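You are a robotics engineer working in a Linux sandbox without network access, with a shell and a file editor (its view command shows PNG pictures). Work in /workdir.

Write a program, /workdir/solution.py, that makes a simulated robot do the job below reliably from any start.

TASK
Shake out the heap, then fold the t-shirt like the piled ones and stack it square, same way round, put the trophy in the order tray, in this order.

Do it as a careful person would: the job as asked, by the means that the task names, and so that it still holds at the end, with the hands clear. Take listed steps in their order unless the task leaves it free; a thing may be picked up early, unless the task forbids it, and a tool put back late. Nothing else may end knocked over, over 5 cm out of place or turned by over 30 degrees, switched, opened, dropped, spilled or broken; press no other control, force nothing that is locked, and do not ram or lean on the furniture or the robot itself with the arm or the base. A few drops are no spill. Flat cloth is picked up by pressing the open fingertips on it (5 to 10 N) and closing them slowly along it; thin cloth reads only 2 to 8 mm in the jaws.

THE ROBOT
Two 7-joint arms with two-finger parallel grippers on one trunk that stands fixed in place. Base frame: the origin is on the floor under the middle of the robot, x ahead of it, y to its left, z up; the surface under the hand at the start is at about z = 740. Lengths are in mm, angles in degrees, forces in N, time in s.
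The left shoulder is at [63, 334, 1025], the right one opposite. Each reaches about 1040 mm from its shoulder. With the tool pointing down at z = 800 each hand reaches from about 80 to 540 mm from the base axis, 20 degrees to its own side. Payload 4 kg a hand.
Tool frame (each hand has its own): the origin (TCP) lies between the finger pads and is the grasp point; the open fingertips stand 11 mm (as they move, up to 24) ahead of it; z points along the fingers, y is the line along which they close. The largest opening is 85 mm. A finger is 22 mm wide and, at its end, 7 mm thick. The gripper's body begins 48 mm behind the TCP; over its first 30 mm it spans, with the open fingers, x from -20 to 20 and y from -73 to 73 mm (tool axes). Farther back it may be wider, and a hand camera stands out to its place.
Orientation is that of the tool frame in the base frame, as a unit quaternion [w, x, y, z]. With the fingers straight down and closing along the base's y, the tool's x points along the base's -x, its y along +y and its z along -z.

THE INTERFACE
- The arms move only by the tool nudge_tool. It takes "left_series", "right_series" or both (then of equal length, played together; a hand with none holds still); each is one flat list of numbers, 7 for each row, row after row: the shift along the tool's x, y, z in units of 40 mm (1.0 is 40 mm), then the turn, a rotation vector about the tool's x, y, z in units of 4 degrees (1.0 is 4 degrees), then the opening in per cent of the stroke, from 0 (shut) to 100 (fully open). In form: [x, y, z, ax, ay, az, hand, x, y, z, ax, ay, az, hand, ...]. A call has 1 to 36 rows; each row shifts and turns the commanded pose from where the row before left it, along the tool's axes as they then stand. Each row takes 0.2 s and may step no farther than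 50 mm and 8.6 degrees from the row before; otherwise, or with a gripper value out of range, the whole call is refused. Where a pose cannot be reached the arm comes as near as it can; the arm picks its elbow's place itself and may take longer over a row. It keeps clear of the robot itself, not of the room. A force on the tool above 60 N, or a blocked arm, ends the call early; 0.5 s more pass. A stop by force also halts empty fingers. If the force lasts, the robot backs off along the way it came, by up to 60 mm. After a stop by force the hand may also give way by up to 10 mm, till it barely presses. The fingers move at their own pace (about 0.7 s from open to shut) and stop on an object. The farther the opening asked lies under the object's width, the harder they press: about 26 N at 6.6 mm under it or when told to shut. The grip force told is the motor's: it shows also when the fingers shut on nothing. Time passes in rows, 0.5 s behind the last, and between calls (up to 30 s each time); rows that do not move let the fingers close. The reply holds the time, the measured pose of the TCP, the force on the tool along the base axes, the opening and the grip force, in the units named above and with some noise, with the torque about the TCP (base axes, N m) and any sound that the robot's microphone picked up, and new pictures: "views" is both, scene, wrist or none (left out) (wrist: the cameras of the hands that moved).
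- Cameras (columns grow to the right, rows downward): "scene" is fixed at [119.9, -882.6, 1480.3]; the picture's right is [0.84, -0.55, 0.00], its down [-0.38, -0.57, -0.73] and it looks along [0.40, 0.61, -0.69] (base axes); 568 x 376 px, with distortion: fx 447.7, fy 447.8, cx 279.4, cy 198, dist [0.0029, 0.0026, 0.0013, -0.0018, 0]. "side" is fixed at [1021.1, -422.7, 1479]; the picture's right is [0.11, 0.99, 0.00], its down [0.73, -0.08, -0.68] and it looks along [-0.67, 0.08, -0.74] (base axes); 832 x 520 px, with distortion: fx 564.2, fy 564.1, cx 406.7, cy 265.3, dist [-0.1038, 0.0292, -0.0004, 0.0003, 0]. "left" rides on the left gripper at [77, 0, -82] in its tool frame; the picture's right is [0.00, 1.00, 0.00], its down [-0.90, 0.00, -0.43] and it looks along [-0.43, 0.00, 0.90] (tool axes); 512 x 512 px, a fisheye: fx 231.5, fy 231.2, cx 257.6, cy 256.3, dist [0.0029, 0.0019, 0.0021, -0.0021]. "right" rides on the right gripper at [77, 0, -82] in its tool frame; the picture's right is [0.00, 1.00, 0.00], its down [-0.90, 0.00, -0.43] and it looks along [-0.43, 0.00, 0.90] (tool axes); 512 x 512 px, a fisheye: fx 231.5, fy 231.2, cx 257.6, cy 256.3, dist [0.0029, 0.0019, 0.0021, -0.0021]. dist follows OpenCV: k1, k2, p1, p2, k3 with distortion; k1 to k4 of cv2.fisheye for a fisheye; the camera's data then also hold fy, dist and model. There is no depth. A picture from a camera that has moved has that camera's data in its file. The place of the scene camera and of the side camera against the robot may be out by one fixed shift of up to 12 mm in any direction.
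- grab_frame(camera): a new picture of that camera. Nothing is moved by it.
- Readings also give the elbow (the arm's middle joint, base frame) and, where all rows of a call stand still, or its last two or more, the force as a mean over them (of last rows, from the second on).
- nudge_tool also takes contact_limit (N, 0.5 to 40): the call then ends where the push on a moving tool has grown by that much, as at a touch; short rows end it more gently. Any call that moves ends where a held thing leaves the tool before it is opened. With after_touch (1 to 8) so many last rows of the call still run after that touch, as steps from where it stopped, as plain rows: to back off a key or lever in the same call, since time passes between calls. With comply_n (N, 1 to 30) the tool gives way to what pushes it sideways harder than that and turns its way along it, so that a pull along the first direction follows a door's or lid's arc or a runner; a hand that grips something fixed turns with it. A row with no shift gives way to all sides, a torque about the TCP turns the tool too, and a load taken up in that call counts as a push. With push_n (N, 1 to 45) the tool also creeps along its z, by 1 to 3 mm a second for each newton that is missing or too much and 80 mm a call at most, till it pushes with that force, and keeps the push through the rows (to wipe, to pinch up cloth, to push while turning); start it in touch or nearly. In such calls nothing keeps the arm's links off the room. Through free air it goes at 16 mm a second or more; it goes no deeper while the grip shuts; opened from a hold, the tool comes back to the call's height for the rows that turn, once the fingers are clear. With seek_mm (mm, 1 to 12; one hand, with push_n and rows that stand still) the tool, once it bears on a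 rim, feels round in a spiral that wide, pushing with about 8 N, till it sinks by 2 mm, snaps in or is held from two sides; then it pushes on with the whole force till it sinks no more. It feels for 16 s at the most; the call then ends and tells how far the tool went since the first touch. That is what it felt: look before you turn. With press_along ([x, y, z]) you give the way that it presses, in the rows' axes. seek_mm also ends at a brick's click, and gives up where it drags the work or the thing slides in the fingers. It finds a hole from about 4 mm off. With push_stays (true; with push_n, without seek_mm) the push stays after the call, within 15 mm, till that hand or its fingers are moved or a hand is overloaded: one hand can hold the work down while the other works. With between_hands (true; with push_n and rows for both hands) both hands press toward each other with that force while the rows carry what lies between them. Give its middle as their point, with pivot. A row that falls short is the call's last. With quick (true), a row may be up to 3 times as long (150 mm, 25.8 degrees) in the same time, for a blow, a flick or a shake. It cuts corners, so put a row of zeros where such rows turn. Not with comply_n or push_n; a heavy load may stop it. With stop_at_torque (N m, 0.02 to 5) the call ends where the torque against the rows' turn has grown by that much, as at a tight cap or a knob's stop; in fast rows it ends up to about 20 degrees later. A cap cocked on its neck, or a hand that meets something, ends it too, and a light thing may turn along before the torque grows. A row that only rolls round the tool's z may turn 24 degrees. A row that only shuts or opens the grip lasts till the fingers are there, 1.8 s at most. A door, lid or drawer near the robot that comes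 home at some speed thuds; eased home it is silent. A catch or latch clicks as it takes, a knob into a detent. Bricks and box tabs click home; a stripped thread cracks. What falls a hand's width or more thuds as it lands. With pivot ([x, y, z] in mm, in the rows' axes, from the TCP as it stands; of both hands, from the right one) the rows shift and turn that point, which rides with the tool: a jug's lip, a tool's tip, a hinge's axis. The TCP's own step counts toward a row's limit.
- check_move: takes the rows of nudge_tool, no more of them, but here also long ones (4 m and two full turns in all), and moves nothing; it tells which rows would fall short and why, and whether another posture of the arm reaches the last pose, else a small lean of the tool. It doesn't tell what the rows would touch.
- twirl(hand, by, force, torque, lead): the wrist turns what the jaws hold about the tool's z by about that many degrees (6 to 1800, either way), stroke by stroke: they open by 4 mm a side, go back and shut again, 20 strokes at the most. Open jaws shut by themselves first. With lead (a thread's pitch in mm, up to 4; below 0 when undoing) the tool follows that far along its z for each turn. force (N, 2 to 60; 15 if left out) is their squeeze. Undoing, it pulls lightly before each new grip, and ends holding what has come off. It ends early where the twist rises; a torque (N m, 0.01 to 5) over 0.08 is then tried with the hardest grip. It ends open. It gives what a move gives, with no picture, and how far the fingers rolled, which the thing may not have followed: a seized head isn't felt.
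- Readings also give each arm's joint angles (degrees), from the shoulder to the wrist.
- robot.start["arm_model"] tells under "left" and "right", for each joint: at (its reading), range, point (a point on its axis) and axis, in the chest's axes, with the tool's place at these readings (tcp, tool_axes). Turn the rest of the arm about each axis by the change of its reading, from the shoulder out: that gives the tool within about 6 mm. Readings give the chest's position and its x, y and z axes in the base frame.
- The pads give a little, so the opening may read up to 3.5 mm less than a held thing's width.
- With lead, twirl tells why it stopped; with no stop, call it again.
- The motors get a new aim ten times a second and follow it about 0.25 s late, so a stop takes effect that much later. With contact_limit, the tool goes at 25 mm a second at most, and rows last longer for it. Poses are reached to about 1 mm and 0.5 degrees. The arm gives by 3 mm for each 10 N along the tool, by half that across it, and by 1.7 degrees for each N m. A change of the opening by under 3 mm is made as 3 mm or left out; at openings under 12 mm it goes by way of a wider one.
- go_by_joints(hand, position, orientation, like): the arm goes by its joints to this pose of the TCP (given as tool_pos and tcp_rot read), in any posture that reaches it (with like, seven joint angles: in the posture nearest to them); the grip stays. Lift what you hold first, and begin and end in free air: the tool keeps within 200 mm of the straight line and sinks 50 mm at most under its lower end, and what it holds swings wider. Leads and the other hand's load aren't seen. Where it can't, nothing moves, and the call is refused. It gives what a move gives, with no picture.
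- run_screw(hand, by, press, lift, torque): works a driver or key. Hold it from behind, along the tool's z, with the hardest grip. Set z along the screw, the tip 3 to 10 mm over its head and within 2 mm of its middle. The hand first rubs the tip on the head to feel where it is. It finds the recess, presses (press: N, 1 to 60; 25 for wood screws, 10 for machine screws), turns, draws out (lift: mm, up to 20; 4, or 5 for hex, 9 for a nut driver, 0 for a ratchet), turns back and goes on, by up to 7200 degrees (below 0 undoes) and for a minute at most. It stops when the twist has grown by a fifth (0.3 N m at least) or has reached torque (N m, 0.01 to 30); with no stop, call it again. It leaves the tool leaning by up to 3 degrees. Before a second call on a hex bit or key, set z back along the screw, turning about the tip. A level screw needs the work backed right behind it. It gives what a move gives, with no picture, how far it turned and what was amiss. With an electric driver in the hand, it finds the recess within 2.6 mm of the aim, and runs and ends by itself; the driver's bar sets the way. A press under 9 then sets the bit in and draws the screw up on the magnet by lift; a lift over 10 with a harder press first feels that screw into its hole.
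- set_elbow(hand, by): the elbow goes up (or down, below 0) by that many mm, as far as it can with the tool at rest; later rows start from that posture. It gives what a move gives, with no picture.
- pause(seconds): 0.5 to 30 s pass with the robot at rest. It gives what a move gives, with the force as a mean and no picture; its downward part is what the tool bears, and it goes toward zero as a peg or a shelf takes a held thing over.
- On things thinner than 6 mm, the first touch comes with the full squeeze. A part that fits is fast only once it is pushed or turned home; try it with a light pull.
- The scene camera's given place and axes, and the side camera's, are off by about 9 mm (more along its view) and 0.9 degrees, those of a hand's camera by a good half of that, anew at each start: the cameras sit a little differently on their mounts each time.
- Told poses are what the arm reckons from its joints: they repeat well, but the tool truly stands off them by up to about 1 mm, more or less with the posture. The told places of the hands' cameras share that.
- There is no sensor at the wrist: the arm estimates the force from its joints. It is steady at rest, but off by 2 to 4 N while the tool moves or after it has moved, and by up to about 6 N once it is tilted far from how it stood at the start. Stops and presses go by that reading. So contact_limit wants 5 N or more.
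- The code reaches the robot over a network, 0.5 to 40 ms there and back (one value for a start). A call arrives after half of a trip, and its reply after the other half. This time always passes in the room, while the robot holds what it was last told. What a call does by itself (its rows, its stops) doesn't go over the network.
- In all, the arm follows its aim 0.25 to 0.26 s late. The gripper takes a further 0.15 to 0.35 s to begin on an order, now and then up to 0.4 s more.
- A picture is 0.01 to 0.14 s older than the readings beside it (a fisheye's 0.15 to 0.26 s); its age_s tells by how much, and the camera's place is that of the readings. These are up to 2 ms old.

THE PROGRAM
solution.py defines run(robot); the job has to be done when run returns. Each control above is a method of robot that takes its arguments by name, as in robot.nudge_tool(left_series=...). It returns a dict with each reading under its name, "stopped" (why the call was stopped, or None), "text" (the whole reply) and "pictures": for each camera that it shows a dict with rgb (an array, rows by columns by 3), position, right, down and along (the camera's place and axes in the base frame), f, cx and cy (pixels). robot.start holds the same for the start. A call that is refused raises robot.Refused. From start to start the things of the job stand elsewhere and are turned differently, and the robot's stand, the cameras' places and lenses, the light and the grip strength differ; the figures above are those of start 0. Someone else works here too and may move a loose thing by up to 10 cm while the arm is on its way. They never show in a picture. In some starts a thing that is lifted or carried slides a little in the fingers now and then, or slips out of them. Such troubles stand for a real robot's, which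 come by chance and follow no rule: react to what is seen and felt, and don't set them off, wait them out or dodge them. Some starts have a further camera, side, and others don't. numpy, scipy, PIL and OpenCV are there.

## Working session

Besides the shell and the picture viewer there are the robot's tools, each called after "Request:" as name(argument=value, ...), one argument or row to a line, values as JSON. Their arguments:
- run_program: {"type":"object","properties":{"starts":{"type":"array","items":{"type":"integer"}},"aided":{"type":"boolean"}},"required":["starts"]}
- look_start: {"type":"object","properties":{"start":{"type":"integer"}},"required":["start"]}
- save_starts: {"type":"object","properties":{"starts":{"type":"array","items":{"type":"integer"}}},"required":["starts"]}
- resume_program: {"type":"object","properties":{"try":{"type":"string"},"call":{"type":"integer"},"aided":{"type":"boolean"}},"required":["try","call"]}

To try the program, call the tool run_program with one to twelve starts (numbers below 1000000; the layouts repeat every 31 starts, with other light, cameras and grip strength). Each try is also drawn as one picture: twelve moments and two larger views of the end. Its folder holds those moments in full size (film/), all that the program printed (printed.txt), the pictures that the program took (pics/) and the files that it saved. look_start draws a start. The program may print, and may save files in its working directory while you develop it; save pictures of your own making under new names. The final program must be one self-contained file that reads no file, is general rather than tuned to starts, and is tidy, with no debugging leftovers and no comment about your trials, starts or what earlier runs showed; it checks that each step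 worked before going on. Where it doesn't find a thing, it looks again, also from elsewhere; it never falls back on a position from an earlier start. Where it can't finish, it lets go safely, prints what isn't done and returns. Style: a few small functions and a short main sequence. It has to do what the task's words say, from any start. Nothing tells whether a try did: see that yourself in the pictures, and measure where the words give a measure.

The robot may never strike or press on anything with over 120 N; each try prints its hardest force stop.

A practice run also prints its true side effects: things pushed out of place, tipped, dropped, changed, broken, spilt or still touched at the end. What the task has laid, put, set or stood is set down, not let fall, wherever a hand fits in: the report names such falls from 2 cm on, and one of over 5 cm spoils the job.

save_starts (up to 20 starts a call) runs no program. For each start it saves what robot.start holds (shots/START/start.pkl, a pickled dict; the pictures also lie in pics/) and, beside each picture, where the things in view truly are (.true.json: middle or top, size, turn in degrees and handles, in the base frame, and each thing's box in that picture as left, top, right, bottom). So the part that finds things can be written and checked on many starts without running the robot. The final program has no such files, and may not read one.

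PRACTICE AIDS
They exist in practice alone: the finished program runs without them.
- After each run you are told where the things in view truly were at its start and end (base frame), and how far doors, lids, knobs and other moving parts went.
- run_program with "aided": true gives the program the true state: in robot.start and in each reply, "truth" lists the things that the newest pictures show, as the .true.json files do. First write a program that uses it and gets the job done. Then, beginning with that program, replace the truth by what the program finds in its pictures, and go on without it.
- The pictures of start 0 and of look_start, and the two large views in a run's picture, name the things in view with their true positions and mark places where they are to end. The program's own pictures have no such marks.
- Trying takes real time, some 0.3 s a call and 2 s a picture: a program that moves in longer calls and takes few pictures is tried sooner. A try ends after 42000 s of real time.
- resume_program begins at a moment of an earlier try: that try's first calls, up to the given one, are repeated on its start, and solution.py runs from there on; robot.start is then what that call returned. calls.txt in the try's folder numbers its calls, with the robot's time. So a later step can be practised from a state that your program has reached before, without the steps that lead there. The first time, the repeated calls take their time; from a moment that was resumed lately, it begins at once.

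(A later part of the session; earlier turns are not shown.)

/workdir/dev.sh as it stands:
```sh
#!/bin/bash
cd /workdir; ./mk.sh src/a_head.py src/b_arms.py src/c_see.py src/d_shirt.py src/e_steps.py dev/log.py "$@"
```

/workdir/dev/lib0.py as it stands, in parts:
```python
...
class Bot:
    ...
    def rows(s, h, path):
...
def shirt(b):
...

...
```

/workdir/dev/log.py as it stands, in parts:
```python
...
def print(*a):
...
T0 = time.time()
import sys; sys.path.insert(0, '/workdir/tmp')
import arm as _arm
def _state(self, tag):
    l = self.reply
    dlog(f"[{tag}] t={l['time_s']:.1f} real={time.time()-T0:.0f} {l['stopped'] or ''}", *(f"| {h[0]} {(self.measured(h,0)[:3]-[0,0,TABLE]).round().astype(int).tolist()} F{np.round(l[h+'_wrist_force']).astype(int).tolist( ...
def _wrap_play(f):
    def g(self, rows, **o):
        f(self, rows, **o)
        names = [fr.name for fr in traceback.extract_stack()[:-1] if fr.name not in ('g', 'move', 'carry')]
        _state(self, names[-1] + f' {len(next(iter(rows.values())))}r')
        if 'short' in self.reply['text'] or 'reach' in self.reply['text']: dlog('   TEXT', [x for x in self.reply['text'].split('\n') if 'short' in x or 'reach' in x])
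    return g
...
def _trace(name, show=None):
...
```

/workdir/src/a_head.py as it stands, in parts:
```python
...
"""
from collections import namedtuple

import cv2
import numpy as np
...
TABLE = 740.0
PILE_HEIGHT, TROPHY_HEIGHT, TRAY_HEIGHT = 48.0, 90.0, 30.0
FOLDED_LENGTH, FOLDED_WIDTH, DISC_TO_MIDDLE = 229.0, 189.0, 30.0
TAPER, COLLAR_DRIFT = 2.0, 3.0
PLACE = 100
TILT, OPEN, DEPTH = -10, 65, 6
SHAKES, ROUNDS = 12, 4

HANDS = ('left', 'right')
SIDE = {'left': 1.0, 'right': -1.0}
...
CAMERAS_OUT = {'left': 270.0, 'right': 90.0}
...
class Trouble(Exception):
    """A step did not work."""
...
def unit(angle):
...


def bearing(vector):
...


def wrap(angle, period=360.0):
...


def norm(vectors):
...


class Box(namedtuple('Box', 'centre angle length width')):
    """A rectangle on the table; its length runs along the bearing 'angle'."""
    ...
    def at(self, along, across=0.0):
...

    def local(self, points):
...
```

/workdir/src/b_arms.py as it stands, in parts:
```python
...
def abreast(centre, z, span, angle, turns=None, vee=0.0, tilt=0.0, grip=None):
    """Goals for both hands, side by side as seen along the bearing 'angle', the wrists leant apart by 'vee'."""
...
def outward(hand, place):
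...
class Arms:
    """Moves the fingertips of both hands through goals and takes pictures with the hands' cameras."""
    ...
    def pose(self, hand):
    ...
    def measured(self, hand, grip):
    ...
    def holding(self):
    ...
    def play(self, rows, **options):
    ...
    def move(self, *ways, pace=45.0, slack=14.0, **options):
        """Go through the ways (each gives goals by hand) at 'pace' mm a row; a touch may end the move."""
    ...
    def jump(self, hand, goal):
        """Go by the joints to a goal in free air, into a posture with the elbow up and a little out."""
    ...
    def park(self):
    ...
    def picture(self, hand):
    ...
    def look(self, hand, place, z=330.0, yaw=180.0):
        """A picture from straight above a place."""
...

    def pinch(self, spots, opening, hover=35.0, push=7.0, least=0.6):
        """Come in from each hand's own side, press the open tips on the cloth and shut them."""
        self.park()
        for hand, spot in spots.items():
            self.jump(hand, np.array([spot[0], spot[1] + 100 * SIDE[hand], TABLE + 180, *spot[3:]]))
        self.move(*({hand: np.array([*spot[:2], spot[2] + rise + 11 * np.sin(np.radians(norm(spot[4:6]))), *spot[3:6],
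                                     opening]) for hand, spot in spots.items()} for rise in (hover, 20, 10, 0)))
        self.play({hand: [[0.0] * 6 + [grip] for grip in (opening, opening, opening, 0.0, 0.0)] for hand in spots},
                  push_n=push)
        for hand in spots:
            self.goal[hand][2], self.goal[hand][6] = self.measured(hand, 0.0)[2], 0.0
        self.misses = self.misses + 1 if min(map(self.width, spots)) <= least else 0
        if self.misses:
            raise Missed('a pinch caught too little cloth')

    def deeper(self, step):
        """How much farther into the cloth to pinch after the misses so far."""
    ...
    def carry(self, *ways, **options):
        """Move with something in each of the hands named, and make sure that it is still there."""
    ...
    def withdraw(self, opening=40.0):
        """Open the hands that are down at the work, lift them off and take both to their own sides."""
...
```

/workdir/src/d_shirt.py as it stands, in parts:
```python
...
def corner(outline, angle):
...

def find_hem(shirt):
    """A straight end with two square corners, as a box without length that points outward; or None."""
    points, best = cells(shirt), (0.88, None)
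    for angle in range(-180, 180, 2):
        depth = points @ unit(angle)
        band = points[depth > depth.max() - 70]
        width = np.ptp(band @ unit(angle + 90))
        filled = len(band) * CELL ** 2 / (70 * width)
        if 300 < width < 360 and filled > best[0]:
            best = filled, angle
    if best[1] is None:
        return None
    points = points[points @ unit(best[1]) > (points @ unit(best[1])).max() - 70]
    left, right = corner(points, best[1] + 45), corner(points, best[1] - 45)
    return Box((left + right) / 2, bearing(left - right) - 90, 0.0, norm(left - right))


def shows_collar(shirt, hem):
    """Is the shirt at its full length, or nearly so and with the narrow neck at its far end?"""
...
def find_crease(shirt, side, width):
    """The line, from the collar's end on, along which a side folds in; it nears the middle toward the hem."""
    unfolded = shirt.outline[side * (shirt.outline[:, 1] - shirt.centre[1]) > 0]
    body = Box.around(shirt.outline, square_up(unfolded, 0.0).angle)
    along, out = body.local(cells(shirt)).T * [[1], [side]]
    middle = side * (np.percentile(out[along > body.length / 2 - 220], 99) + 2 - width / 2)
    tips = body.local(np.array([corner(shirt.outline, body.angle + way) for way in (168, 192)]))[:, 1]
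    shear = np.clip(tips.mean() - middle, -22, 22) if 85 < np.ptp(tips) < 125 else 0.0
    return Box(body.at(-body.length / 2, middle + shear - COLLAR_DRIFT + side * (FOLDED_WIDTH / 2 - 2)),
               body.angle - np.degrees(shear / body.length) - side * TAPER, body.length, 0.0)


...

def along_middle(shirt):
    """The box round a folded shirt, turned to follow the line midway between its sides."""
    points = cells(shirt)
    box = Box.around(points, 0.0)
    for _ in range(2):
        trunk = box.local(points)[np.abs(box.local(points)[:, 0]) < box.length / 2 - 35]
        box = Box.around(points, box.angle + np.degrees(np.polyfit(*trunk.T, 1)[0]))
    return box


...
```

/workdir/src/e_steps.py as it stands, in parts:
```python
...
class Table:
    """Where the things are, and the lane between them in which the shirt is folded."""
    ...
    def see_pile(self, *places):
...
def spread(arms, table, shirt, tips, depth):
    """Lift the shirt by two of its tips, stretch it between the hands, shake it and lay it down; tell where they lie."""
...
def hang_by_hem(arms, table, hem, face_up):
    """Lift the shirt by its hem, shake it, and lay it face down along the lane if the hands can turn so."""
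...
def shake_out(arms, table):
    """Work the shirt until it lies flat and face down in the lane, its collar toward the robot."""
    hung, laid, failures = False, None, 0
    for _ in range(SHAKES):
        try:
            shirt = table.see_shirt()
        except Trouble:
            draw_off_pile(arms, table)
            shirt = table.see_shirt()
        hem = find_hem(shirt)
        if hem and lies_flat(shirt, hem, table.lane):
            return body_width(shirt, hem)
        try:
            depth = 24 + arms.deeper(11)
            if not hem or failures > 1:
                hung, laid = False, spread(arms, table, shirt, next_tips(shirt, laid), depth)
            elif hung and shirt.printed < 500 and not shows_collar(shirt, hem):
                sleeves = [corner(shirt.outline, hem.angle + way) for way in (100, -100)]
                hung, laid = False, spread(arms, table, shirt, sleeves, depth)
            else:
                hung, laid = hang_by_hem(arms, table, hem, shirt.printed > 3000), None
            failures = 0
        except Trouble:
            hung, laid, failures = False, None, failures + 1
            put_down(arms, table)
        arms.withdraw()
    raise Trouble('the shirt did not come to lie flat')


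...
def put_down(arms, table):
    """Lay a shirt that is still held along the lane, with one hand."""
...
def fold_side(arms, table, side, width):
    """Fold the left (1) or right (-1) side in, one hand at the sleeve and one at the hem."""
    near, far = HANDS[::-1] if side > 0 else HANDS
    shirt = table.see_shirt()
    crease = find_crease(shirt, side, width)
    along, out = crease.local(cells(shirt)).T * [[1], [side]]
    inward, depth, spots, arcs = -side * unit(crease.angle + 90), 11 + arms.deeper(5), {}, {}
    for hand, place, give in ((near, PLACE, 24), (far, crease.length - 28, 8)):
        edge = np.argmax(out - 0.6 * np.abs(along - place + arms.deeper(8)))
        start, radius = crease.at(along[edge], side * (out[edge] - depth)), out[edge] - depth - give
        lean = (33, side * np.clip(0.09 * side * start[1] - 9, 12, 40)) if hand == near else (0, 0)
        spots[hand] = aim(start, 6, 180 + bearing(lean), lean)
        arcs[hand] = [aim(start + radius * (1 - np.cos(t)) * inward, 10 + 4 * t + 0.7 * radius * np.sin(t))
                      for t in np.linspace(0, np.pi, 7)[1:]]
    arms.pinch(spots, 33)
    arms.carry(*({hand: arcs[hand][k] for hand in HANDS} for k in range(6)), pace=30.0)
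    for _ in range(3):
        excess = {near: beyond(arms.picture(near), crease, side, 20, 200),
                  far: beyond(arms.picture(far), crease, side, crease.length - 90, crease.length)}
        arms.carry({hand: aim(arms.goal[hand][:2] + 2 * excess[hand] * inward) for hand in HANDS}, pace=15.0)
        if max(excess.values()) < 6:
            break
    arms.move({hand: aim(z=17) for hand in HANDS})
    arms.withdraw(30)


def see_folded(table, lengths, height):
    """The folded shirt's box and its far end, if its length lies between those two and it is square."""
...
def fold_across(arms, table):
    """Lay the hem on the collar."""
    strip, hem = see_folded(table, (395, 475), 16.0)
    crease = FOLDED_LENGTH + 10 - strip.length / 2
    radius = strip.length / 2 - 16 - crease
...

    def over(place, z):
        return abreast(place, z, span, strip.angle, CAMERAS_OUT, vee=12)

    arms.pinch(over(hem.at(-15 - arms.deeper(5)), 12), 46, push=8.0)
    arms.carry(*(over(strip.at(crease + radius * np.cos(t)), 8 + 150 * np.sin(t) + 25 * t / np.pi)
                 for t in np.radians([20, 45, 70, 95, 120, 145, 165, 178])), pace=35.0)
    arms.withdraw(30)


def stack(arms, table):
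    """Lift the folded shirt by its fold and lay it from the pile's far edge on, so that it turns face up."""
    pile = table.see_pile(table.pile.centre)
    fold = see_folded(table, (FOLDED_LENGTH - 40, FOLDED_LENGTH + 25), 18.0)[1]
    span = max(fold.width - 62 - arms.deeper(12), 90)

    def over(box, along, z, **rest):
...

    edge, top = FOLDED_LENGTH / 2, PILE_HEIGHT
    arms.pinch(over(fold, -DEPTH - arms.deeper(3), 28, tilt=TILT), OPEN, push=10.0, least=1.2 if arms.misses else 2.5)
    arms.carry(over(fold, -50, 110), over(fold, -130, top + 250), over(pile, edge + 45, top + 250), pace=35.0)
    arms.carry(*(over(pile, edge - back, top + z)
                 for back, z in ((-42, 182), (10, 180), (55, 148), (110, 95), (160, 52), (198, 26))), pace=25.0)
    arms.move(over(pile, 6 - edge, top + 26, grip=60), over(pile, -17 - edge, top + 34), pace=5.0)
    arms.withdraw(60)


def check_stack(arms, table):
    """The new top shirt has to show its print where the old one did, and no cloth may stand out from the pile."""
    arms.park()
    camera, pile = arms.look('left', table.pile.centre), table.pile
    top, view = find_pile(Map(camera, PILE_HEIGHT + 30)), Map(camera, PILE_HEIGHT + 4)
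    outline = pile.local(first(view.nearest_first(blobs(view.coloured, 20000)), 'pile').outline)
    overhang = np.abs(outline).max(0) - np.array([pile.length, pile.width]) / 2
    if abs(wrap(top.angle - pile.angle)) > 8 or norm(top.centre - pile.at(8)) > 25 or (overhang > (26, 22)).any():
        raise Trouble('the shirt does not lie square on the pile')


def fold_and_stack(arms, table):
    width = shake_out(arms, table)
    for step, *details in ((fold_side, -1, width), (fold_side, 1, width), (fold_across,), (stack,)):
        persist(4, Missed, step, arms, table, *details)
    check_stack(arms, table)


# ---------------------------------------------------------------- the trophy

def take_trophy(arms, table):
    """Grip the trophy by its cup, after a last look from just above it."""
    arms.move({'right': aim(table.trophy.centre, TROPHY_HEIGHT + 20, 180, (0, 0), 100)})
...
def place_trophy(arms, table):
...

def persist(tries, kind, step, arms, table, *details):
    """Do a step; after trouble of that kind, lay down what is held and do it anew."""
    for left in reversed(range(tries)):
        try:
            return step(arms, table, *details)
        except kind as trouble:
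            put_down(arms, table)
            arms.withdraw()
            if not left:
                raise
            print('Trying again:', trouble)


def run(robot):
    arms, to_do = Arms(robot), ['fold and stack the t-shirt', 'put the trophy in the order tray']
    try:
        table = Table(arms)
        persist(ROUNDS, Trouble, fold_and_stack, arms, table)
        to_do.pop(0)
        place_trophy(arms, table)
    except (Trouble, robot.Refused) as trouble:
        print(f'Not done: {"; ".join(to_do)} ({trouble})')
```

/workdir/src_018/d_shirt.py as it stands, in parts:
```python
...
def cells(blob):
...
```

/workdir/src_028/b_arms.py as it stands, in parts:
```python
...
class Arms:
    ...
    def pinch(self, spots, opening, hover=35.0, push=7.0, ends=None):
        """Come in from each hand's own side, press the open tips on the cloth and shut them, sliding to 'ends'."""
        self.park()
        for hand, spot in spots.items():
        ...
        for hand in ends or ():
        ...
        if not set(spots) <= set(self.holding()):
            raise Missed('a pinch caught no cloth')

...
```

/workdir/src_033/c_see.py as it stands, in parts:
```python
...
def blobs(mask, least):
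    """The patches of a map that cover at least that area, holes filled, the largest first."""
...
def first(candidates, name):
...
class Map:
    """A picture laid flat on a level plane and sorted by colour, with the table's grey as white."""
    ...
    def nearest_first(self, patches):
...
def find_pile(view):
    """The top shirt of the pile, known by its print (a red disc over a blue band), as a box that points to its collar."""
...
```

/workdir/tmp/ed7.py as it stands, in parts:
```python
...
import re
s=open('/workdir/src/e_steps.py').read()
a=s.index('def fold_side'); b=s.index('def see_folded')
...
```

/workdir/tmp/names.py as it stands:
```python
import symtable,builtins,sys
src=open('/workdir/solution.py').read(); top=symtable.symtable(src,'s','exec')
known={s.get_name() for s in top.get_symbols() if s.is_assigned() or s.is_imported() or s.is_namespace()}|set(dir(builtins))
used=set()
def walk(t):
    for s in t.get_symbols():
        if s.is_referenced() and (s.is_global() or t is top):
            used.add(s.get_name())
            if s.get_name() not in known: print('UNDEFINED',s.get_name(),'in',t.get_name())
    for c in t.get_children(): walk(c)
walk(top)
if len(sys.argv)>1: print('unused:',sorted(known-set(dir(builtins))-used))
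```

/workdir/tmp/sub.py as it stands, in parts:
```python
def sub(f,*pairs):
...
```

```bash
cd /workdir/tmp; cat > ed9.py <<'E'
from sub import sub
sub('src/a_head.py','''TAPER, COLLAR_DRIFT = 2.0, 3.0
PLACE = 100
TILT, OPEN, DEPTH = -10, 65, 6
SHAKES, ROUNDS = 12, 4
''','''CREASE_TAPER = 2.0
MOST_SHAKES, MOST_ROUNDS = 10, 4
''')
sub('src/b_arms.py','''    def pinch(self, spots, opening, hover=35.0, push=7.0, least=0.6):
        """Come in from each hand's own side, press the open tips on the cloth and shut them."""
''','''    def pinch(self, spots, opening, hover=35.0, push=7.0, scoop=(0.0, 0.0)):
        """Come in from each hand's own side, press the open tips on the cloth and shut them, sliding by 'scoop'."""
''','''            self.jump(hand, np.array([spot[0], spot[1] + 100 * SIDE[hand], TABLE + 180, *spot[3:]]))
''','''            own_side = SIDE[hand] * spot[1] + 100
            for y in (max(own_side, -120.0), own_side):
                self.jump(hand, np.array([spot[0], SIDE[hand] * y, TABLE + 180, *spot[3:]]))
''','''        self.play({hand: [[0.0] * 6 + [grip] for grip in (opening, opening, opening, 0.0, 0.0)] for hand in spots},
                  push_n=push)
        for hand in spots:
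            self.goal[hand][2], self.goal[hand][6] = self.measured(hand, 0.0)[2], 0.0
        self.misses = self.misses + 1 if min(map(self.width, spots)) <= least else 0
''','''        rows = {hand: [[0.0] * 6 + [opening]] * 3 for hand in spots}
        for hand in spots if any(scoop) else ():
            step = self.pose(hand)[1].T @ [*scoop, 0.0] / 5 / 40
            rows[hand] += [[*step, 0.0, 0.0, 0.0, grip] for grip in np.linspace(0.8 * opening, 0, 5)]
        self.play({hand: rows[hand] + [[0.0] * 7] * 2 for hand in spots}, push_n=push)
        for hand in spots:
            self.goal[hand][:3], self.goal[hand][6] = self.measured(hand, 0.0)[:3], 0.0
        self.misses = 0 if set(spots) <= set(self.holding()) else self.misses + 1
''','a pinch caught too little cloth','a pinch caught no cloth')
sub('src/d_shirt.py',' - COLLAR_DRIFT','','side * TAPER','side * CREASE_TAPER',
'''def find_hem(shirt):
    """A straight end with two square corners, as a box without length that points outward; or None."""
''','''def between(left, right):
    """An edge with these corners, as a box without length that points outward."""
    return Box((left + right) / 2, bearing(left - right) - 90, 0.0, norm(left - right))


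def hem_by_shape(shirt):
    """The hem of a shirt that lies roughly in the shape of a T; or None."""
    points = cells(shirt)

    def overlap(angle):
        along, across = Box(shirt.centre, angle, 0.0, 0.0).local(points).T
        shoulders = -228 + 0.42 * np.maximum(np.abs(across) - 50, 0)
        within = (along > shoulders) & (along < 200) & (np.abs(across) < np.where(along < -40, 225, 160))
        return within.mean() / (1 + 146000 / shirt.area - within.mean())

    angle = max(range(-180, 180, 4), key=overlap)
    hem = between(corner(shirt.outline, angle + 40), corner(shirt.outline, angle - 40))
    return hem if overlap(angle) > 0.78 and hem.width > 240 else None


def find_hem(shirt):
    """A straight end with two square corners, else the end that the shirt's shape points to; or None."""
''','''    if best[1] is None:
        return None
''','''    if best[1] is None:
        return hem_by_shape(shirt)
''','''    left, right = corner(points, best[1] + 45), corner(points, best[1] - 45)
    return Box((left + right) / 2, bearing(left - right) - 90, 0.0, norm(left - right))
''','''    return between(corner(points, best[1] + 45), corner(points, best[1] - 45))
''','''def along_middle''','''def shoulder(camera, pile, side):
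    """How far to that side of the pile's middle the shoulder of a shirt laid on it reaches."""
    view = Map(camera, PILE_HEIGHT + 18)
    along, out = pile.local(view.xy[view.warm]).T * [[1], [side]]
    rim = out[(along > 65) & (along < 125) & (out > 40) & (out < 160)]
    return np.percentile(rim, 99) if len(rim) > 50 else np.nan


def along_middle''')
sub('src/e_steps.py','range(SHAKES)','range(MOST_SHAKES)','persist(ROUNDS','persist(MOST_ROUNDS',
'elif hung and shirt.printed < 500 and not shows_collar(shirt, hem):','elif hung > shows_collar(shirt, hem) and shirt.printed < 500:',
'hung, laid, failures = False, None, 0','hung, laid, failures = 0, None, 0',
'hung, laid = False, spread(arms, table, shirt, next','hung, laid = 0, spread(arms, table, shirt, next',
'hung, laid = False, spread(arms, table, shirt, sl','hung, laid = 0, spread(arms, table, shirt, sl',
'hung, laid = hang_by_hem(','hung, laid = hung + hang_by_hem(','hung, laid, failures = False, None, failures','hung, laid, failures = 0, None, failures',
'elif hung > shows_collar(shirt, hem) and','elif hung >= (2 if shows_collar(shirt, hem) else 1) and',
'''    inward, depth, spots, arcs = -side * unit(crease.angle + 90), 11 + arms.deeper(5), {}, {}
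    for hand, place, give in ((near, PLACE, 24), (far, crease.length - 28, 8)):
        edge = np.argmax(out - 0.6 * np.abs(along - place + arms.deeper(8)))
        start, radius = crease.at(along[edge], side * (out[edge] - depth)), out[edge] - depth - give
''','''    inward, spots, arcs = -side * unit(crease.angle + 90), {}, {}
    for hand, place, depth, give in ((near, 108, 15, 14), (far, crease.length - 28, 11, 5)):
        edge = np.argmax(out - 0.6 * np.abs(along - place + arms.deeper(8)))
        reach = out[edge] - depth - arms.deeper(5)
        start, radius = crease.at(along[edge], side * reach), reach - give
''','''    radius = strip.length / 2 - 16 - crease
    span = max(hem.width - 40 - arms.deeper(10), 90)
''','''    start, span = hem.at(-17 - arms.deeper(5)), max(hem.width - 38 - arms.deeper(10), 96)
    radius = strip.local(start)[0] - crease
''','over(hem.at(-15 - arms.deeper(5)), 12)','over(start, 12)','FOLDED_LENGTH + 10 - strip','FOLDED_LENGTH + 8 - strip')
s=open('/workdir/src/e_steps.py').read()
a=s.index('def stack'); b=s.index('def fold_and_stack')
s=s[:a]+'''def stack(arms, table):
    """Lift the folded shirt by its fold and lay it from the pile's far edge on, so that it turns face up.

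    If its shoulders come to lie to one side, lift it again and lay it turned against that.
    """
    bed = pile = table.see_pile(table.pile.centre)
    fold = see_folded(table, (FOLDED_LENGTH - 40, FOLDED_LENGTH + 25), 18.0)[1]
    span, edge, top = max(fold.width - 46 - arms.deeper(8), 105), FOLDED_LENGTH / 2, PILE_HEIGHT

    def over(box, along, z, **rest):
        return abreast(box.at(along), z, span, box.angle, CAMERAS_OUT, vee=12, **rest)

    arms.pinch(over(fold, -3 - arms.deeper(4), 22, tilt=-15), 58, push=9.0, scoop=-14 * unit(fold.angle))
    arms.carry(over(fold, -60, 110), over(fold, -130, top + 250), pace=35.0)
    for last in (False, False, True):
        arms.carry(over(bed, edge + 45, top + 250), pace=35.0)
        arms.carry(*(over(bed, edge - back, top + z)
                     for back, z in ((-42, 176), (10, 174), (53, 143), (106, 92), (155, 51), (193, 26))), pace=25.0)
        aside = np.mean([SIDE[hand] * shoulder(arms.picture(hand), pile, SIDE[hand]) for hand in HANDS])
        if last or not abs(aside) > 7:
            break
        arms.carry(over(bed, -40, top + 110), over(bed, 40, top + 210), pace=30.0)
        bed = bed._replace(centre=bed.at(0, -0.45 * aside), angle=bed.angle - np.degrees(aside / 175))
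    arms.move(over(bed, 11 - edge, top + 26, grip=60), over(bed, -14 - edge, top + 34), pace=5.0)
    arms.withdraw(60)


def check_stack(arms, table):
    """The new top shirt has to show its print where the old one did, and no cloth may stand out from the pile."""
    arms.park()
    camera, pile = arms.look('left', table.pile.centre), table.pile
    top, view = find_pile(Map(camera, PILE_HEIGHT + 30)), Map(camera, PILE_HEIGHT + 4)
    outline = pile.local(first(view.nearest_first(blobs(view.coloured, 20000)), 'pile').outline)
    overhang = np.abs(outline).max(0) - np.array([pile.length, pile.width]) / 2
    chest = pile.local(top.at(40)) - [53, 0]
    if abs(wrap(top.angle - pile.angle)) > 8 or (np.abs(chest) > 23).any() or (overhang > (26, 22)).any():
        raise Trouble('the shirt does not lie square on the pile')


'''+s[b:]
a=s.index('def persist')
s=s[:a]+'''def persist(tries, kind, step, arms, table, *details):
    """Do a step; after trouble of that kind, lay down what is held and do it anew."""
    for left in reversed(range(tries)):
        try:
            return step(arms, table, *details)
        except kind as trouble:
            put_down(arms, table)
            arms.withdraw()
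            if not left:
                raise
            print('Trying again:', trouble)


def run(robot):
    arms, to_do = Arms(robot), ['fold and stack the t-shirt', 'put the trophy in the order tray']
    try:
        table = Table(arms)
        persist(MOST_ROUNDS, Trouble, fold_and_stack, arms, table)
        to_do.pop(0)
        place_trophy(arms, table)
    except Trouble as trouble:
        with suppress(Trouble):
            arms.withdraw(100)
        print(f'Not done: {"; ".join(to_do)} ({trouble})')
'''
open('/workdir/src/e_steps.py','w').write(s)
sub('src/a_head.py','from collections import namedtuple\n','from collections import namedtuple\nfrom contextlib import suppress\n')
E
python3 ed9.py; cd ..; sed -n '/for hand in ends/,+4p' src_028/b_arms.py
python3 - <<'E'
s=open('/workdir/dev/log.py').read()
s=s.replace("import sys; sys.path.insert(0, '/workdir/tmp')\nimport arm as _arm\n","")
a=s.index(", (lambda A, B:"); b=s.index("\ndef _wrap_play")
s=s[:a]+")"+s[b:]
open('/workdir/dev/log.py','w').write(s)
E
cat > dev/b2.py <<'E'
MOST_SHAKES, MOST_ROUNDS = 8, 2
_trace('beyond', lambda v: f'{v:.0f}')
_trace('shoulder', lambda v: f'{v:.0f}')
E
./dev.sh dev/b2.py; python3 tmp/names.py x; sed -n 31,60p tmp/mock.py
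```

```text
        for hand in ends or ():
            start, self.goal[hand] = self.goal[hand], np.array([*ends[hand][:2], *self.goal[hand][2:6], 0.0])
            rows[hand][3:3] = self.leg(hand, tool_pose(hand, start), start, self.goal[hand], 8)[0]
        self.play(rows, push_n=push)
        for hand in spots:
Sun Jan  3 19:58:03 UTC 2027
unused: []
S=sys.argv[1] if len(sys.argv)>1 else '24'
shirts=iter([f'015_start{S}/h','008_start31/c','008_start31/e','008_start31/e','011_start31/f3','011_start31/f3','011_start31/g3','011_start31/g3','013_start31/h1'])
def search(arms,hand,finder,height,places,z=330.):
    cam={find_pile:lambda:L(f'015_start{S}/p180'),find_trophy:lambda:L(f'015_start{S}/t90','right'),find_tray:lambda:L(f'015_start{S}/y','right')}.get(finder,lambda:L(next(shirts)))()
    return finder(Map(cam,height))
calibrate=lambda *a:None
A=[]
_i=Arms.__init__
def __init__(s,r): A.append(s); _i(s,r)
Arms.__init__=__init__
r=R(); run(r); print('time',r.t)
```

```bash
cd /workdir && wc -l src/*.py solution.py && cat mk.sh dev.sh && cat dev/b2.py && cat dev/log.py
```

```text
   75 src/a_head.py
  206 src/b_arms.py
  117 src/c_see.py
  136 src/d_shirt.py
  372 src/e_steps.py
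  984 solution.py
 1890 total
#!/bin/bash
cat "$@" > /workdir/solution.py; python3 -m py_compile /workdir/solution.py; python3 /workdir/tmp/names.py; date
#!/bin/bash
cd /workdir; ./mk.sh src/a_head.py src/b_arms.py src/c_see.py src/d_shirt.py src/e_steps.py dev/log.py "$@"
MOST_SHAKES, MOST_ROUNDS = 8, 2
_trace('beyond', lambda v: f'{v:.0f}')
_trace('shoulder', lambda v: f'{v:.0f}')


# ======== development logging (not part of the final program)
import builtins, pickle, time, traceback
def dlog(*a):
    with open('log.txt', 'a') as f:
        builtins.print(*a, file=f)
def print(*a):
    dlog('== PRINT', *a); builtins.print(*a)
np.set_printoptions(precision=0, suppress=True, linewidth=200)
T0 = time.time()
def _state(self, tag):
    l = self.reply
    dlog(f"[{tag}] t={l['time_s']:.1f} real={time.time()-T0:.0f} {l['stopped'] or ''}", *(f"| {h[0]} {(self.measured(h,0)[:3]-[0,0,TABLE]).round().astype(int).tolist()} F{np.round(l[h+'_wrist_force']).astype(int).tolist()} w{l[h+'_gripper_width']} J{np.round(l[h+'_joint angles']).astype(int).tolist()}".replace(', ', ',') for h in HANDS))
def _wrap_play(f):
    def g(self, rows, **o):
        f(self, rows, **o)
        names = [fr.name for fr in traceback.extract_stack()[:-1] if fr.name not in ('g', 'move', 'carry')]
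        _state(self, names[-1] + f' {len(next(iter(rows.values())))}r')
        if 'short' in self.reply['text'] or 'reach' in self.reply['text']: dlog('   TEXT', [x for x in self.reply['text'].split('\n') if 'short' in x or 'reach' in x])
    return g
Arms.play = _wrap_play(Arms.play)
_count = [0]
TRUTH = {}
def _picture(self, hand):
    self.reply = self.robot.pause(seconds=0.5)
    r = self.robot.grab_frame(camera=hand)
    camera = dict(r['pictures'][hand])
    camera['position'] = camera['position'] + self.pose(hand)[1] @ self.camera_shift[hand]
    _count[0] += 1
    pickle.dump({'pics': {hand: camera}, 'truth': r.get('truth') or []}, open(f'p{_count[0]:02d}.pkl', 'wb'))
    for t in r.get('truth') or []:
        if not (t['name'].startswith('folded') and t['centre'][2] < 765): TRUTH[t['name'].split()[0]] = t
    dlog(f"<p{_count[0]:02d} {hand} t={self.reply['time_s']:.1f} real={time.time()-T0:.0f}>")
    return camera
Arms.picture = _picture
def _trace(name, show=None):
    f = globals()[name]
    def g(*a, **k):
        if not show: dlog('==', name, *[x for x in a if isinstance(x, (int, float, bool, np.floating, np.bool_))])
        try:
            r = f(*a, **k)
        except Exception as e:
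            dlog('!!', name, repr(e)[:300]); raise
        if show: dlog('   ', name, show(r))
        return r
    globals()[name] = g
_box = lambda b: b and f'{b.centre} {b.angle:.1f} {b.length:.0f}x{b.width:.0f}'
_tr = lambda k: {x: v for x, v in TRUTH.get(k, {}).items() if x in ('centre', 'top', 'yaw', 'own_corners', 'neck', 'top_z')}
for _n in ('spread', 'fetch', 'hang_by_hem', 'put_down', 'draw_off_pile', 'fold_side', 'fold_across', 'stack', 'check_stack', 'take_trophy', 'near_tray'):
    _trace(_n)
_trace('find_pile', lambda b: f"{_box(b)} {_tr('folded')}")
_trace('find_tray', lambda b: f"{_box(b)} {_tr('order')}")
_trace('find_trophy', lambda b: f"{b.centre} {b.area} {roundness(b):.2f} {_tr('trophy')}")
_trace('find_shirt', lambda b: f"{b.centre} area {b.area} print {b.printed} box {_box(square_up(b.outline, 0.0))} {_tr('printed')}".replace('.0,', ',').replace('.0]', ']'))
_trace('find_hem', _box)
_trace('lies_flat', str)
_choose = Table.choose_lane
def _choose2(self):
    _choose(self); dlog('lane', self.lane, 'collar_x', self.collar_x, 'left_end', round(self.left_end), 'shift', self.arms.camera_shift)
Table.choose_lane = _choose2
_run = run
def run(robot):
    jump = robot.go_by_joints
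    try:
        _run(robot)
        dlog('END OK')
    except Exception:
        dlog('END EXC', traceback.format_exc()[-900:])
    for hand, place in (('right', TRUTH.get('order', {}).get('top', (560, -430))), ('left', TRUTH.get('folded', {}).get('centre', (480, 200)))):
        try:
            a = Arms(robot); a.reply = robot.pause(seconds=0.5); a.goal = {h: a.measured(h, 100.0) for h in HANDS}
            if min(a.goal[h][2] for h in HANDS) > TABLE + 150: a.look(hand, np.array(place[:2], float), 250.0)
        except Exception as e:
            dlog('final look', repr(e))
```

```bash
cd /workdir && cat src/a_head.py src/b_arms.py
```

```text
"""Shake out the t-shirt, fold it, stack it on the pile, then put the trophy in the order tray.

Lengths are in mm and angles in degrees, in the base frame; heights count from the table.
"""
from collections import namedtuple
from contextlib import suppress

import cv2
import numpy as np
from scipy.spatial.transform import Rotation

TABLE = 740.0
PILE_HEIGHT, TROPHY_HEIGHT, TRAY_HEIGHT = 48.0, 90.0, 30.0
FOLDED_LENGTH, FOLDED_WIDTH, DISC_TO_MIDDLE = 229.0, 189.0, 30.0
CREASE_TAPER = 2.0
MOST_SHAKES, MOST_ROUNDS = 10, 4

HANDS = ('left', 'right')
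SIDE = {'left': 1.0, 'right': -1.0}
SHOULDER = {hand: np.array([60.0, 333.0 * SIDE[hand], 1025.0]) for hand in HANDS}
UPPER_ARM, FOREARM, WRIST_TO_TIP, TCP_TO_TIP, CAMERA_OUT = 421.0, 314.0, 333.0, 23.0, 77.0

PARK = {hand: np.array([400.0, 470.0 * SIDE[hand], TABLE + 330, 180.0, 0.0, 0.0, 100.0]) for hand in HANDS}
CAMERAS_OUT = {'left': 270.0, 'right': 90.0}
RIGHT_VIEWS = [(520, -470), (600, -620), (560, -280)]
LEFT_VIEWS = [(450, 230), (560, 60), (560, 400)]

MAP_FROM, MAP_TO, CELL = np.array([180.0, -780.0]), np.array([1000.0, 760.0]), 2.0


class Trouble(Exception):
    """A step did not work."""


class Missed(Trouble):
    """A grasp came up empty before anything was moved."""


# ---------------------------------------------------------------- plane geometry

def unit(angle):
    return np.array([np.cos(np.radians(angle)), np.sin(np.radians(angle))])


def bearing(vector):
    return np.degrees(np.arctan2(vector[1], vector[0]))


def wrap(angle, period=360.0):
    return (angle + period / 2) % period - period / 2


def norm(vectors):
    return np.linalg.norm(vectors, axis=-1)


class Box(namedtuple('Box', 'centre angle length width')):
    """A rectangle on the table; its length runs along the bearing 'angle'."""

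    @classmethod
    def around(cls, points, angle):
        axes = np.array([unit(angle), unit(angle + 90)])
        low, high = (points @ axes.T).min(0), (points @ axes.T).max(0)
        return cls((low + high) / 2 @ axes, angle, *(high - low))

    def at(self, along, across=0.0):
        return self.centre + along * unit(self.angle) + across * unit(self.angle + 90)

    def local(self, points):
        return (points - self.centre) @ np.array([unit(self.angle), unit(self.angle + 90)]).T

    def corners(self, margin=0.0):
        return np.array([self.at(i * (self.length / 2 + margin), j * (self.width / 2 + margin))
                         for i, j in ((1, 1), (1, -1), (-1, -1), (-1, 1))])


# ---------------------------------------------------------------- moving

def aim(xy=None, z=None, yaw=None, lean=None, grip=None):
    """A goal for a hand's fingertips: [x, y, z, yaw, lean x, lean y, opening]; what is left out stays."""
    keep = np.nan
    return np.array([*((keep, keep) if xy is None else xy), keep if z is None else TABLE + z,
                     keep if yaw is None else yaw, *((keep, keep) if lean is None else lean),
                     keep if grip is None else grip], float)


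def abreast(centre, z, span, angle, turns=None, vee=0.0, tilt=0.0, grip=None):
    """Goals for both hands, side by side as seen along the bearing 'angle', the wrists leant apart by 'vee'."""
    return {hand: aim(centre + SIDE[hand] * unit(angle + 90) * span / 2, z, turns and angle + turns[hand],
                      (tilt, -SIDE[hand] * vee), grip) for hand in HANDS}


def frame(yaw, lean):
    """Tool axes: turned by yaw about the vertical, then with the fingertips leant along 'lean'."""
    tilt = Rotation.from_rotvec([lean[1], -lean[0], 0.0], degrees=True)
    return (tilt * Rotation.from_euler('z', yaw, degrees=True)).as_matrix() @ np.diag([-1.0, 1.0, -1.0])


def outward(hand, place):
    return bearing(place[:2] - SHOULDER[hand][:2])


def reach_lean(hand, tip, lean):
    """The lean nearest to the wanted one with which the arm is neither overstretched nor cramped."""
    for _ in range(90):
        along = frame(0.0, lean)[:, 2]
        arm = tip - WRIST_TO_TIP * along - SHOULDER[hand]
        far = norm(arm)
        up = np.array([0.0, 0.0, 1.0]) - arm * arm[2] / far ** 2
        bend = np.arccos(np.clip((FOREARM ** 2 + far ** 2 - UPPER_ARM ** 2) / (2 * FOREARM * far), -1, 1))
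        forearm = np.cos(bend) * arm / far - np.sin(bend) * up / norm(up)
        if 285 < far < 712 and forearm @ along > np.cos(np.radians(108)):
            break
        lean = lean + unit(outward(hand, tip)) * (1 if far > 285 else -1)
    return lean


def tool_pose(hand, goal):
    yaw = np.clip(goal[3], outward(hand, goal) + 15, outward(hand, goal) + 340)
    axes = frame(yaw, reach_lean(hand, goal[:3], goal[4:6]))
    return goal[:3] - TCP_TO_TIP * axes[:, 2], axes


def easier_yaw(hand, spot, yaw, turn=0.0):
    """Of the two yaws that close the fingers along one line, the one that leaves the wrist room to turn."""
    middle = outward(hand, spot) + 178
    return middle + wrap(yaw - middle + np.clip(turn / 2, -65, 65), 180.0) - np.clip(turn / 2, -65, 65)


def level_yaw(hand, spot, yaw):
    """That yaw, unless the hand has to lean to reach the spot: then one with which both fingertips touch together."""
    return outward(hand, spot) if norm(reach_lean(hand, np.append(spot, TABLE), np.zeros(2))) > 8 else yaw


class Arms:
    """Moves the fingertips of both hands through goals and takes pictures with the hands' cameras."""

    def __init__(self, robot):
        self.robot, self.reply, self.misses = robot, robot.start, 0
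        self.goal = {hand: self.measured(hand, 100.0) for hand in HANDS}
        self.camera_shift = {hand: np.zeros(3) for hand in HANDS}

    def pose(self, hand):
        return (np.array(self.reply[hand + '_tool_pos'], float),
                Rotation.from_quat(np.roll(self.reply[hand + '_tcp_rot'], -1)).as_matrix())

    def measured(self, hand, grip):
        tcp, axes = self.pose(hand)
        lean = np.degrees(np.arccos(np.clip(-axes[2, 2], -1, 1))) * unit(bearing(axes[:, 2]))
        yaw = -bearing((frame(0.0, lean).T @ axes)[:, 0])
        tip = tcp + TCP_TO_TIP * axes[:, 2]
        return np.array([*tip, outward(hand, tip) + (yaw - outward(hand, tip)) % 360, *lean, grip])

    def width(self, hand):
        return self.reply[hand + '_gripper_width']

    def holding(self):
        return [hand for hand in HANDS if self.goal[hand][6] < 45 and self.width(hand) > 0.85 * self.goal[hand][6] + 0.6]

    @staticmethod
    def leg(hand, pose, start, end, count):
        """Rows along a straight line of goals, and the pose that they end in."""
        rows, (tcp, axes), (meant_tcp, meant_axes) = [], pose, tool_pose(hand, start)
        slip, twist = tcp - meant_tcp, Rotation.from_matrix(meant_axes.T @ axes).as_rotvec()
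        for rest in np.linspace(1, 0, count + 1)[1:]:
            goal = end + rest * (start - end)
            next_tcp, next_axes = tool_pose(hand, goal)
            next_tcp, next_axes = next_tcp + rest * slip, next_axes @ Rotation.from_rotvec(rest * twist).as_matrix()
            turn = Rotation.from_matrix(axes.T @ next_axes).as_rotvec(degrees=True)
            rows.append([*(axes.T @ (next_tcp - tcp) / 40), *(turn / 4), np.clip(goal[6], 0, 100)])
            tcp, axes = next_tcp, next_axes
        return rows, (tcp, axes)

    def order(self, control, **arguments):
        try:
            self.reply = control(**arguments)
        except self.robot.Refused as refusal:
            raise Trouble(f'a move was refused: {refusal}') from refusal

    def play(self, rows, **options):
        for start in range(0, len(next(iter(rows.values()))), 36):
            series = {hand + '_series': np.ravel(rows[hand][start:start + 36]).tolist() for hand in rows}
            self.order(self.robot.nudge_tool, **series, **options)
            if self.reply['stopped']:
                break

    def move(self, *ways, pace=45.0, slack=14.0, **options):
        """Go through the ways (each gives goals by hand) at 'pace' mm a row; a touch may end the move."""
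        hands = [hand for hand in HANDS if any(hand in way for way in ways)]
        poses, rows, scale = {h: self.pose(h) for h in hands}, {h: [] for h in hands}, 3.0 if pace > 50 else 1.0
        for way in ways:
            ends = {h: np.where(np.isnan(way.get(h, aim())), self.goal[h], way.get(h, aim())) for h in hands}
            least = max(1, *(int(np.ceil(norm((ends[h] - self.goal[h])[:3]) / pace - 1e-6)) for h in hands))
            for count in range(least, least + 60):
                legs = {h: self.leg(h, poses[h], self.goal[h], ends[h], count) for h in hands}
                steps = np.vstack([legs[h][0] for h in hands])
                if norm(steps[:, :3]).max() < 1.24 * scale and norm(steps[:, 3:6]).max() < 2.1 * scale:
                    break
            for hand in hands:
                rows[hand] += legs[hand][0]
                poses[hand], self.goal[hand] = legs[hand][1], ends[hand]
        self.play(rows, quick=pace > 50, **options)
        short = np.inf if self.reply['stopped'] else max(norm(self.pose(h)[0] - poses[h][0]) for h in hands)
        if short > 14:
            self.goal.update({h: self.measured(h, self.goal[h][6]) for h in hands})
            if short > slack and 'contact_limit' not in options:
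                raise Trouble(self.reply['stopped'] or 'an arm fell short')

    def grip(self, hands, opening):
        self.play({hand: [[0.0] * 6 + [opening]] for hand in hands})
        for hand in hands:
            self.goal[hand][6] = opening

    def jump(self, hand, goal):
        """Go by the joints to a goal in free air, into a posture with the elbow up and a little out."""
        goal = np.append(goal[:6], self.goal[hand][6])
        if np.allclose(goal, self.goal[hand]):
            return
        tcp, axes = tool_pose(hand, goal)
        away, side = outward(hand, goal), SIDE[hand]
        self.order(self.robot.go_by_joints, hand=hand, position=tcp.tolist(),
                   orientation=np.roll(Rotation.from_matrix(axes).as_quat(), 1).tolist(),
                   like=[-side * away - 12, 50.0, -25.0, 70.0, 25.0, 70.0, -side * wrap(goal[3] - away - 180)])
        self.goal[hand] = goal

    def park(self):
        for hand in sorted(HANDS, key=lambda hand: -SIDE[hand] * self.goal[hand][1]):
            self.jump(hand, PARK[hand])

    def picture(self, hand):
        self.reply = self.robot.pause(seconds=0.5)
        camera = dict(self.robot.grab_frame(camera=hand)['pictures'][hand])
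        camera['position'] = camera['position'] + self.pose(hand)[1] @ self.camera_shift[hand]
        return camera

    def look(self, hand, place, z=330.0, yaw=180.0):
        """A picture from straight above a place."""
        self.jump(hand, aim(place + CAMERA_OUT * unit(yaw), z, yaw, (0, 0)))
        return self.picture(hand)

    def pinch(self, spots, opening, hover=35.0, push=7.0, scoop=(0.0, 0.0)):
        """Come in from each hand's own side, press the open tips on the cloth and shut them, sliding by 'scoop'."""
        self.park()
        for hand, spot in spots.items():
            own_side = SIDE[hand] * spot[1] + 100
            for y in (max(own_side, -120.0), own_side):
                self.jump(hand, np.array([spot[0], SIDE[hand] * y, TABLE + 180, *spot[3:]]))
        self.move(*({hand: np.array([*spot[:2], spot[2] + rise + 11 * np.sin(np.radians(norm(spot[4:6]))), *spot[3:6],
                                     opening]) for hand, spot in spots.items()} for rise in (hover, 20, 10, 0)))
        rows = {hand: [[0.0] * 6 + [opening]] * 3 for hand in spots}
        for hand in spots if any(scoop) else ():
            step = self.pose(hand)[1].T @ [*scoop, 0.0] / 5 / 40
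            rows[hand] += [[*step, 0.0, 0.0, 0.0, grip] for grip in np.linspace(0.8 * opening, 0, 5)]
        self.play({hand: rows[hand] + [[0.0] * 7] * 2 for hand in spots}, push_n=push)
        for hand in spots:
            self.goal[hand][:3], self.goal[hand][6] = self.measured(hand, 0.0)[:3], 0.0
        self.misses = 0 if set(spots) <= set(self.holding()) else self.misses + 1
        if self.misses:
            raise Missed('a pinch caught no cloth')

    def deeper(self, step):
        """How much farther into the cloth to pinch after the misses so far."""
        return step * (self.misses % 3)

    def carry(self, *ways, **options):
        """Move with something in each of the hands named, and make sure that it is still there."""
        if set(ways[0]) <= set(self.holding()):
            self.move(*ways, **options)
        if not set(ways[0]) <= set(self.holding()):
            raise Trouble('a hand was empty')

    def withdraw(self, opening=40.0):
        """Open the hands that are down at the work, lift them off and take both to their own sides."""
        hands = [hand for hand in HANDS if self.goal[hand][2] < TABLE + 170 or self.goal[hand][6] == 0]
        if hands:
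            at = {hand: self.goal[hand][:3] - [0, 0, TABLE] for hand in hands}
            apart = {h: 35 * (len(hands) - 1) * unit(bearing(2 * at[h] - sum(at.values()))) for h in hands}
            self.grip(hands, opening)
            self.move({h: aim(z=at[h][2] + 12) for h in hands}, {h: aim(z=at[h][2] + 75) for h in hands},
                      {h: aim(at[h][:2] + apart[h] + [0, 75 * SIDE[h]], max(180, at[h][2] + 75), grip=100) for h in hands},
                      slack=80.0)
```

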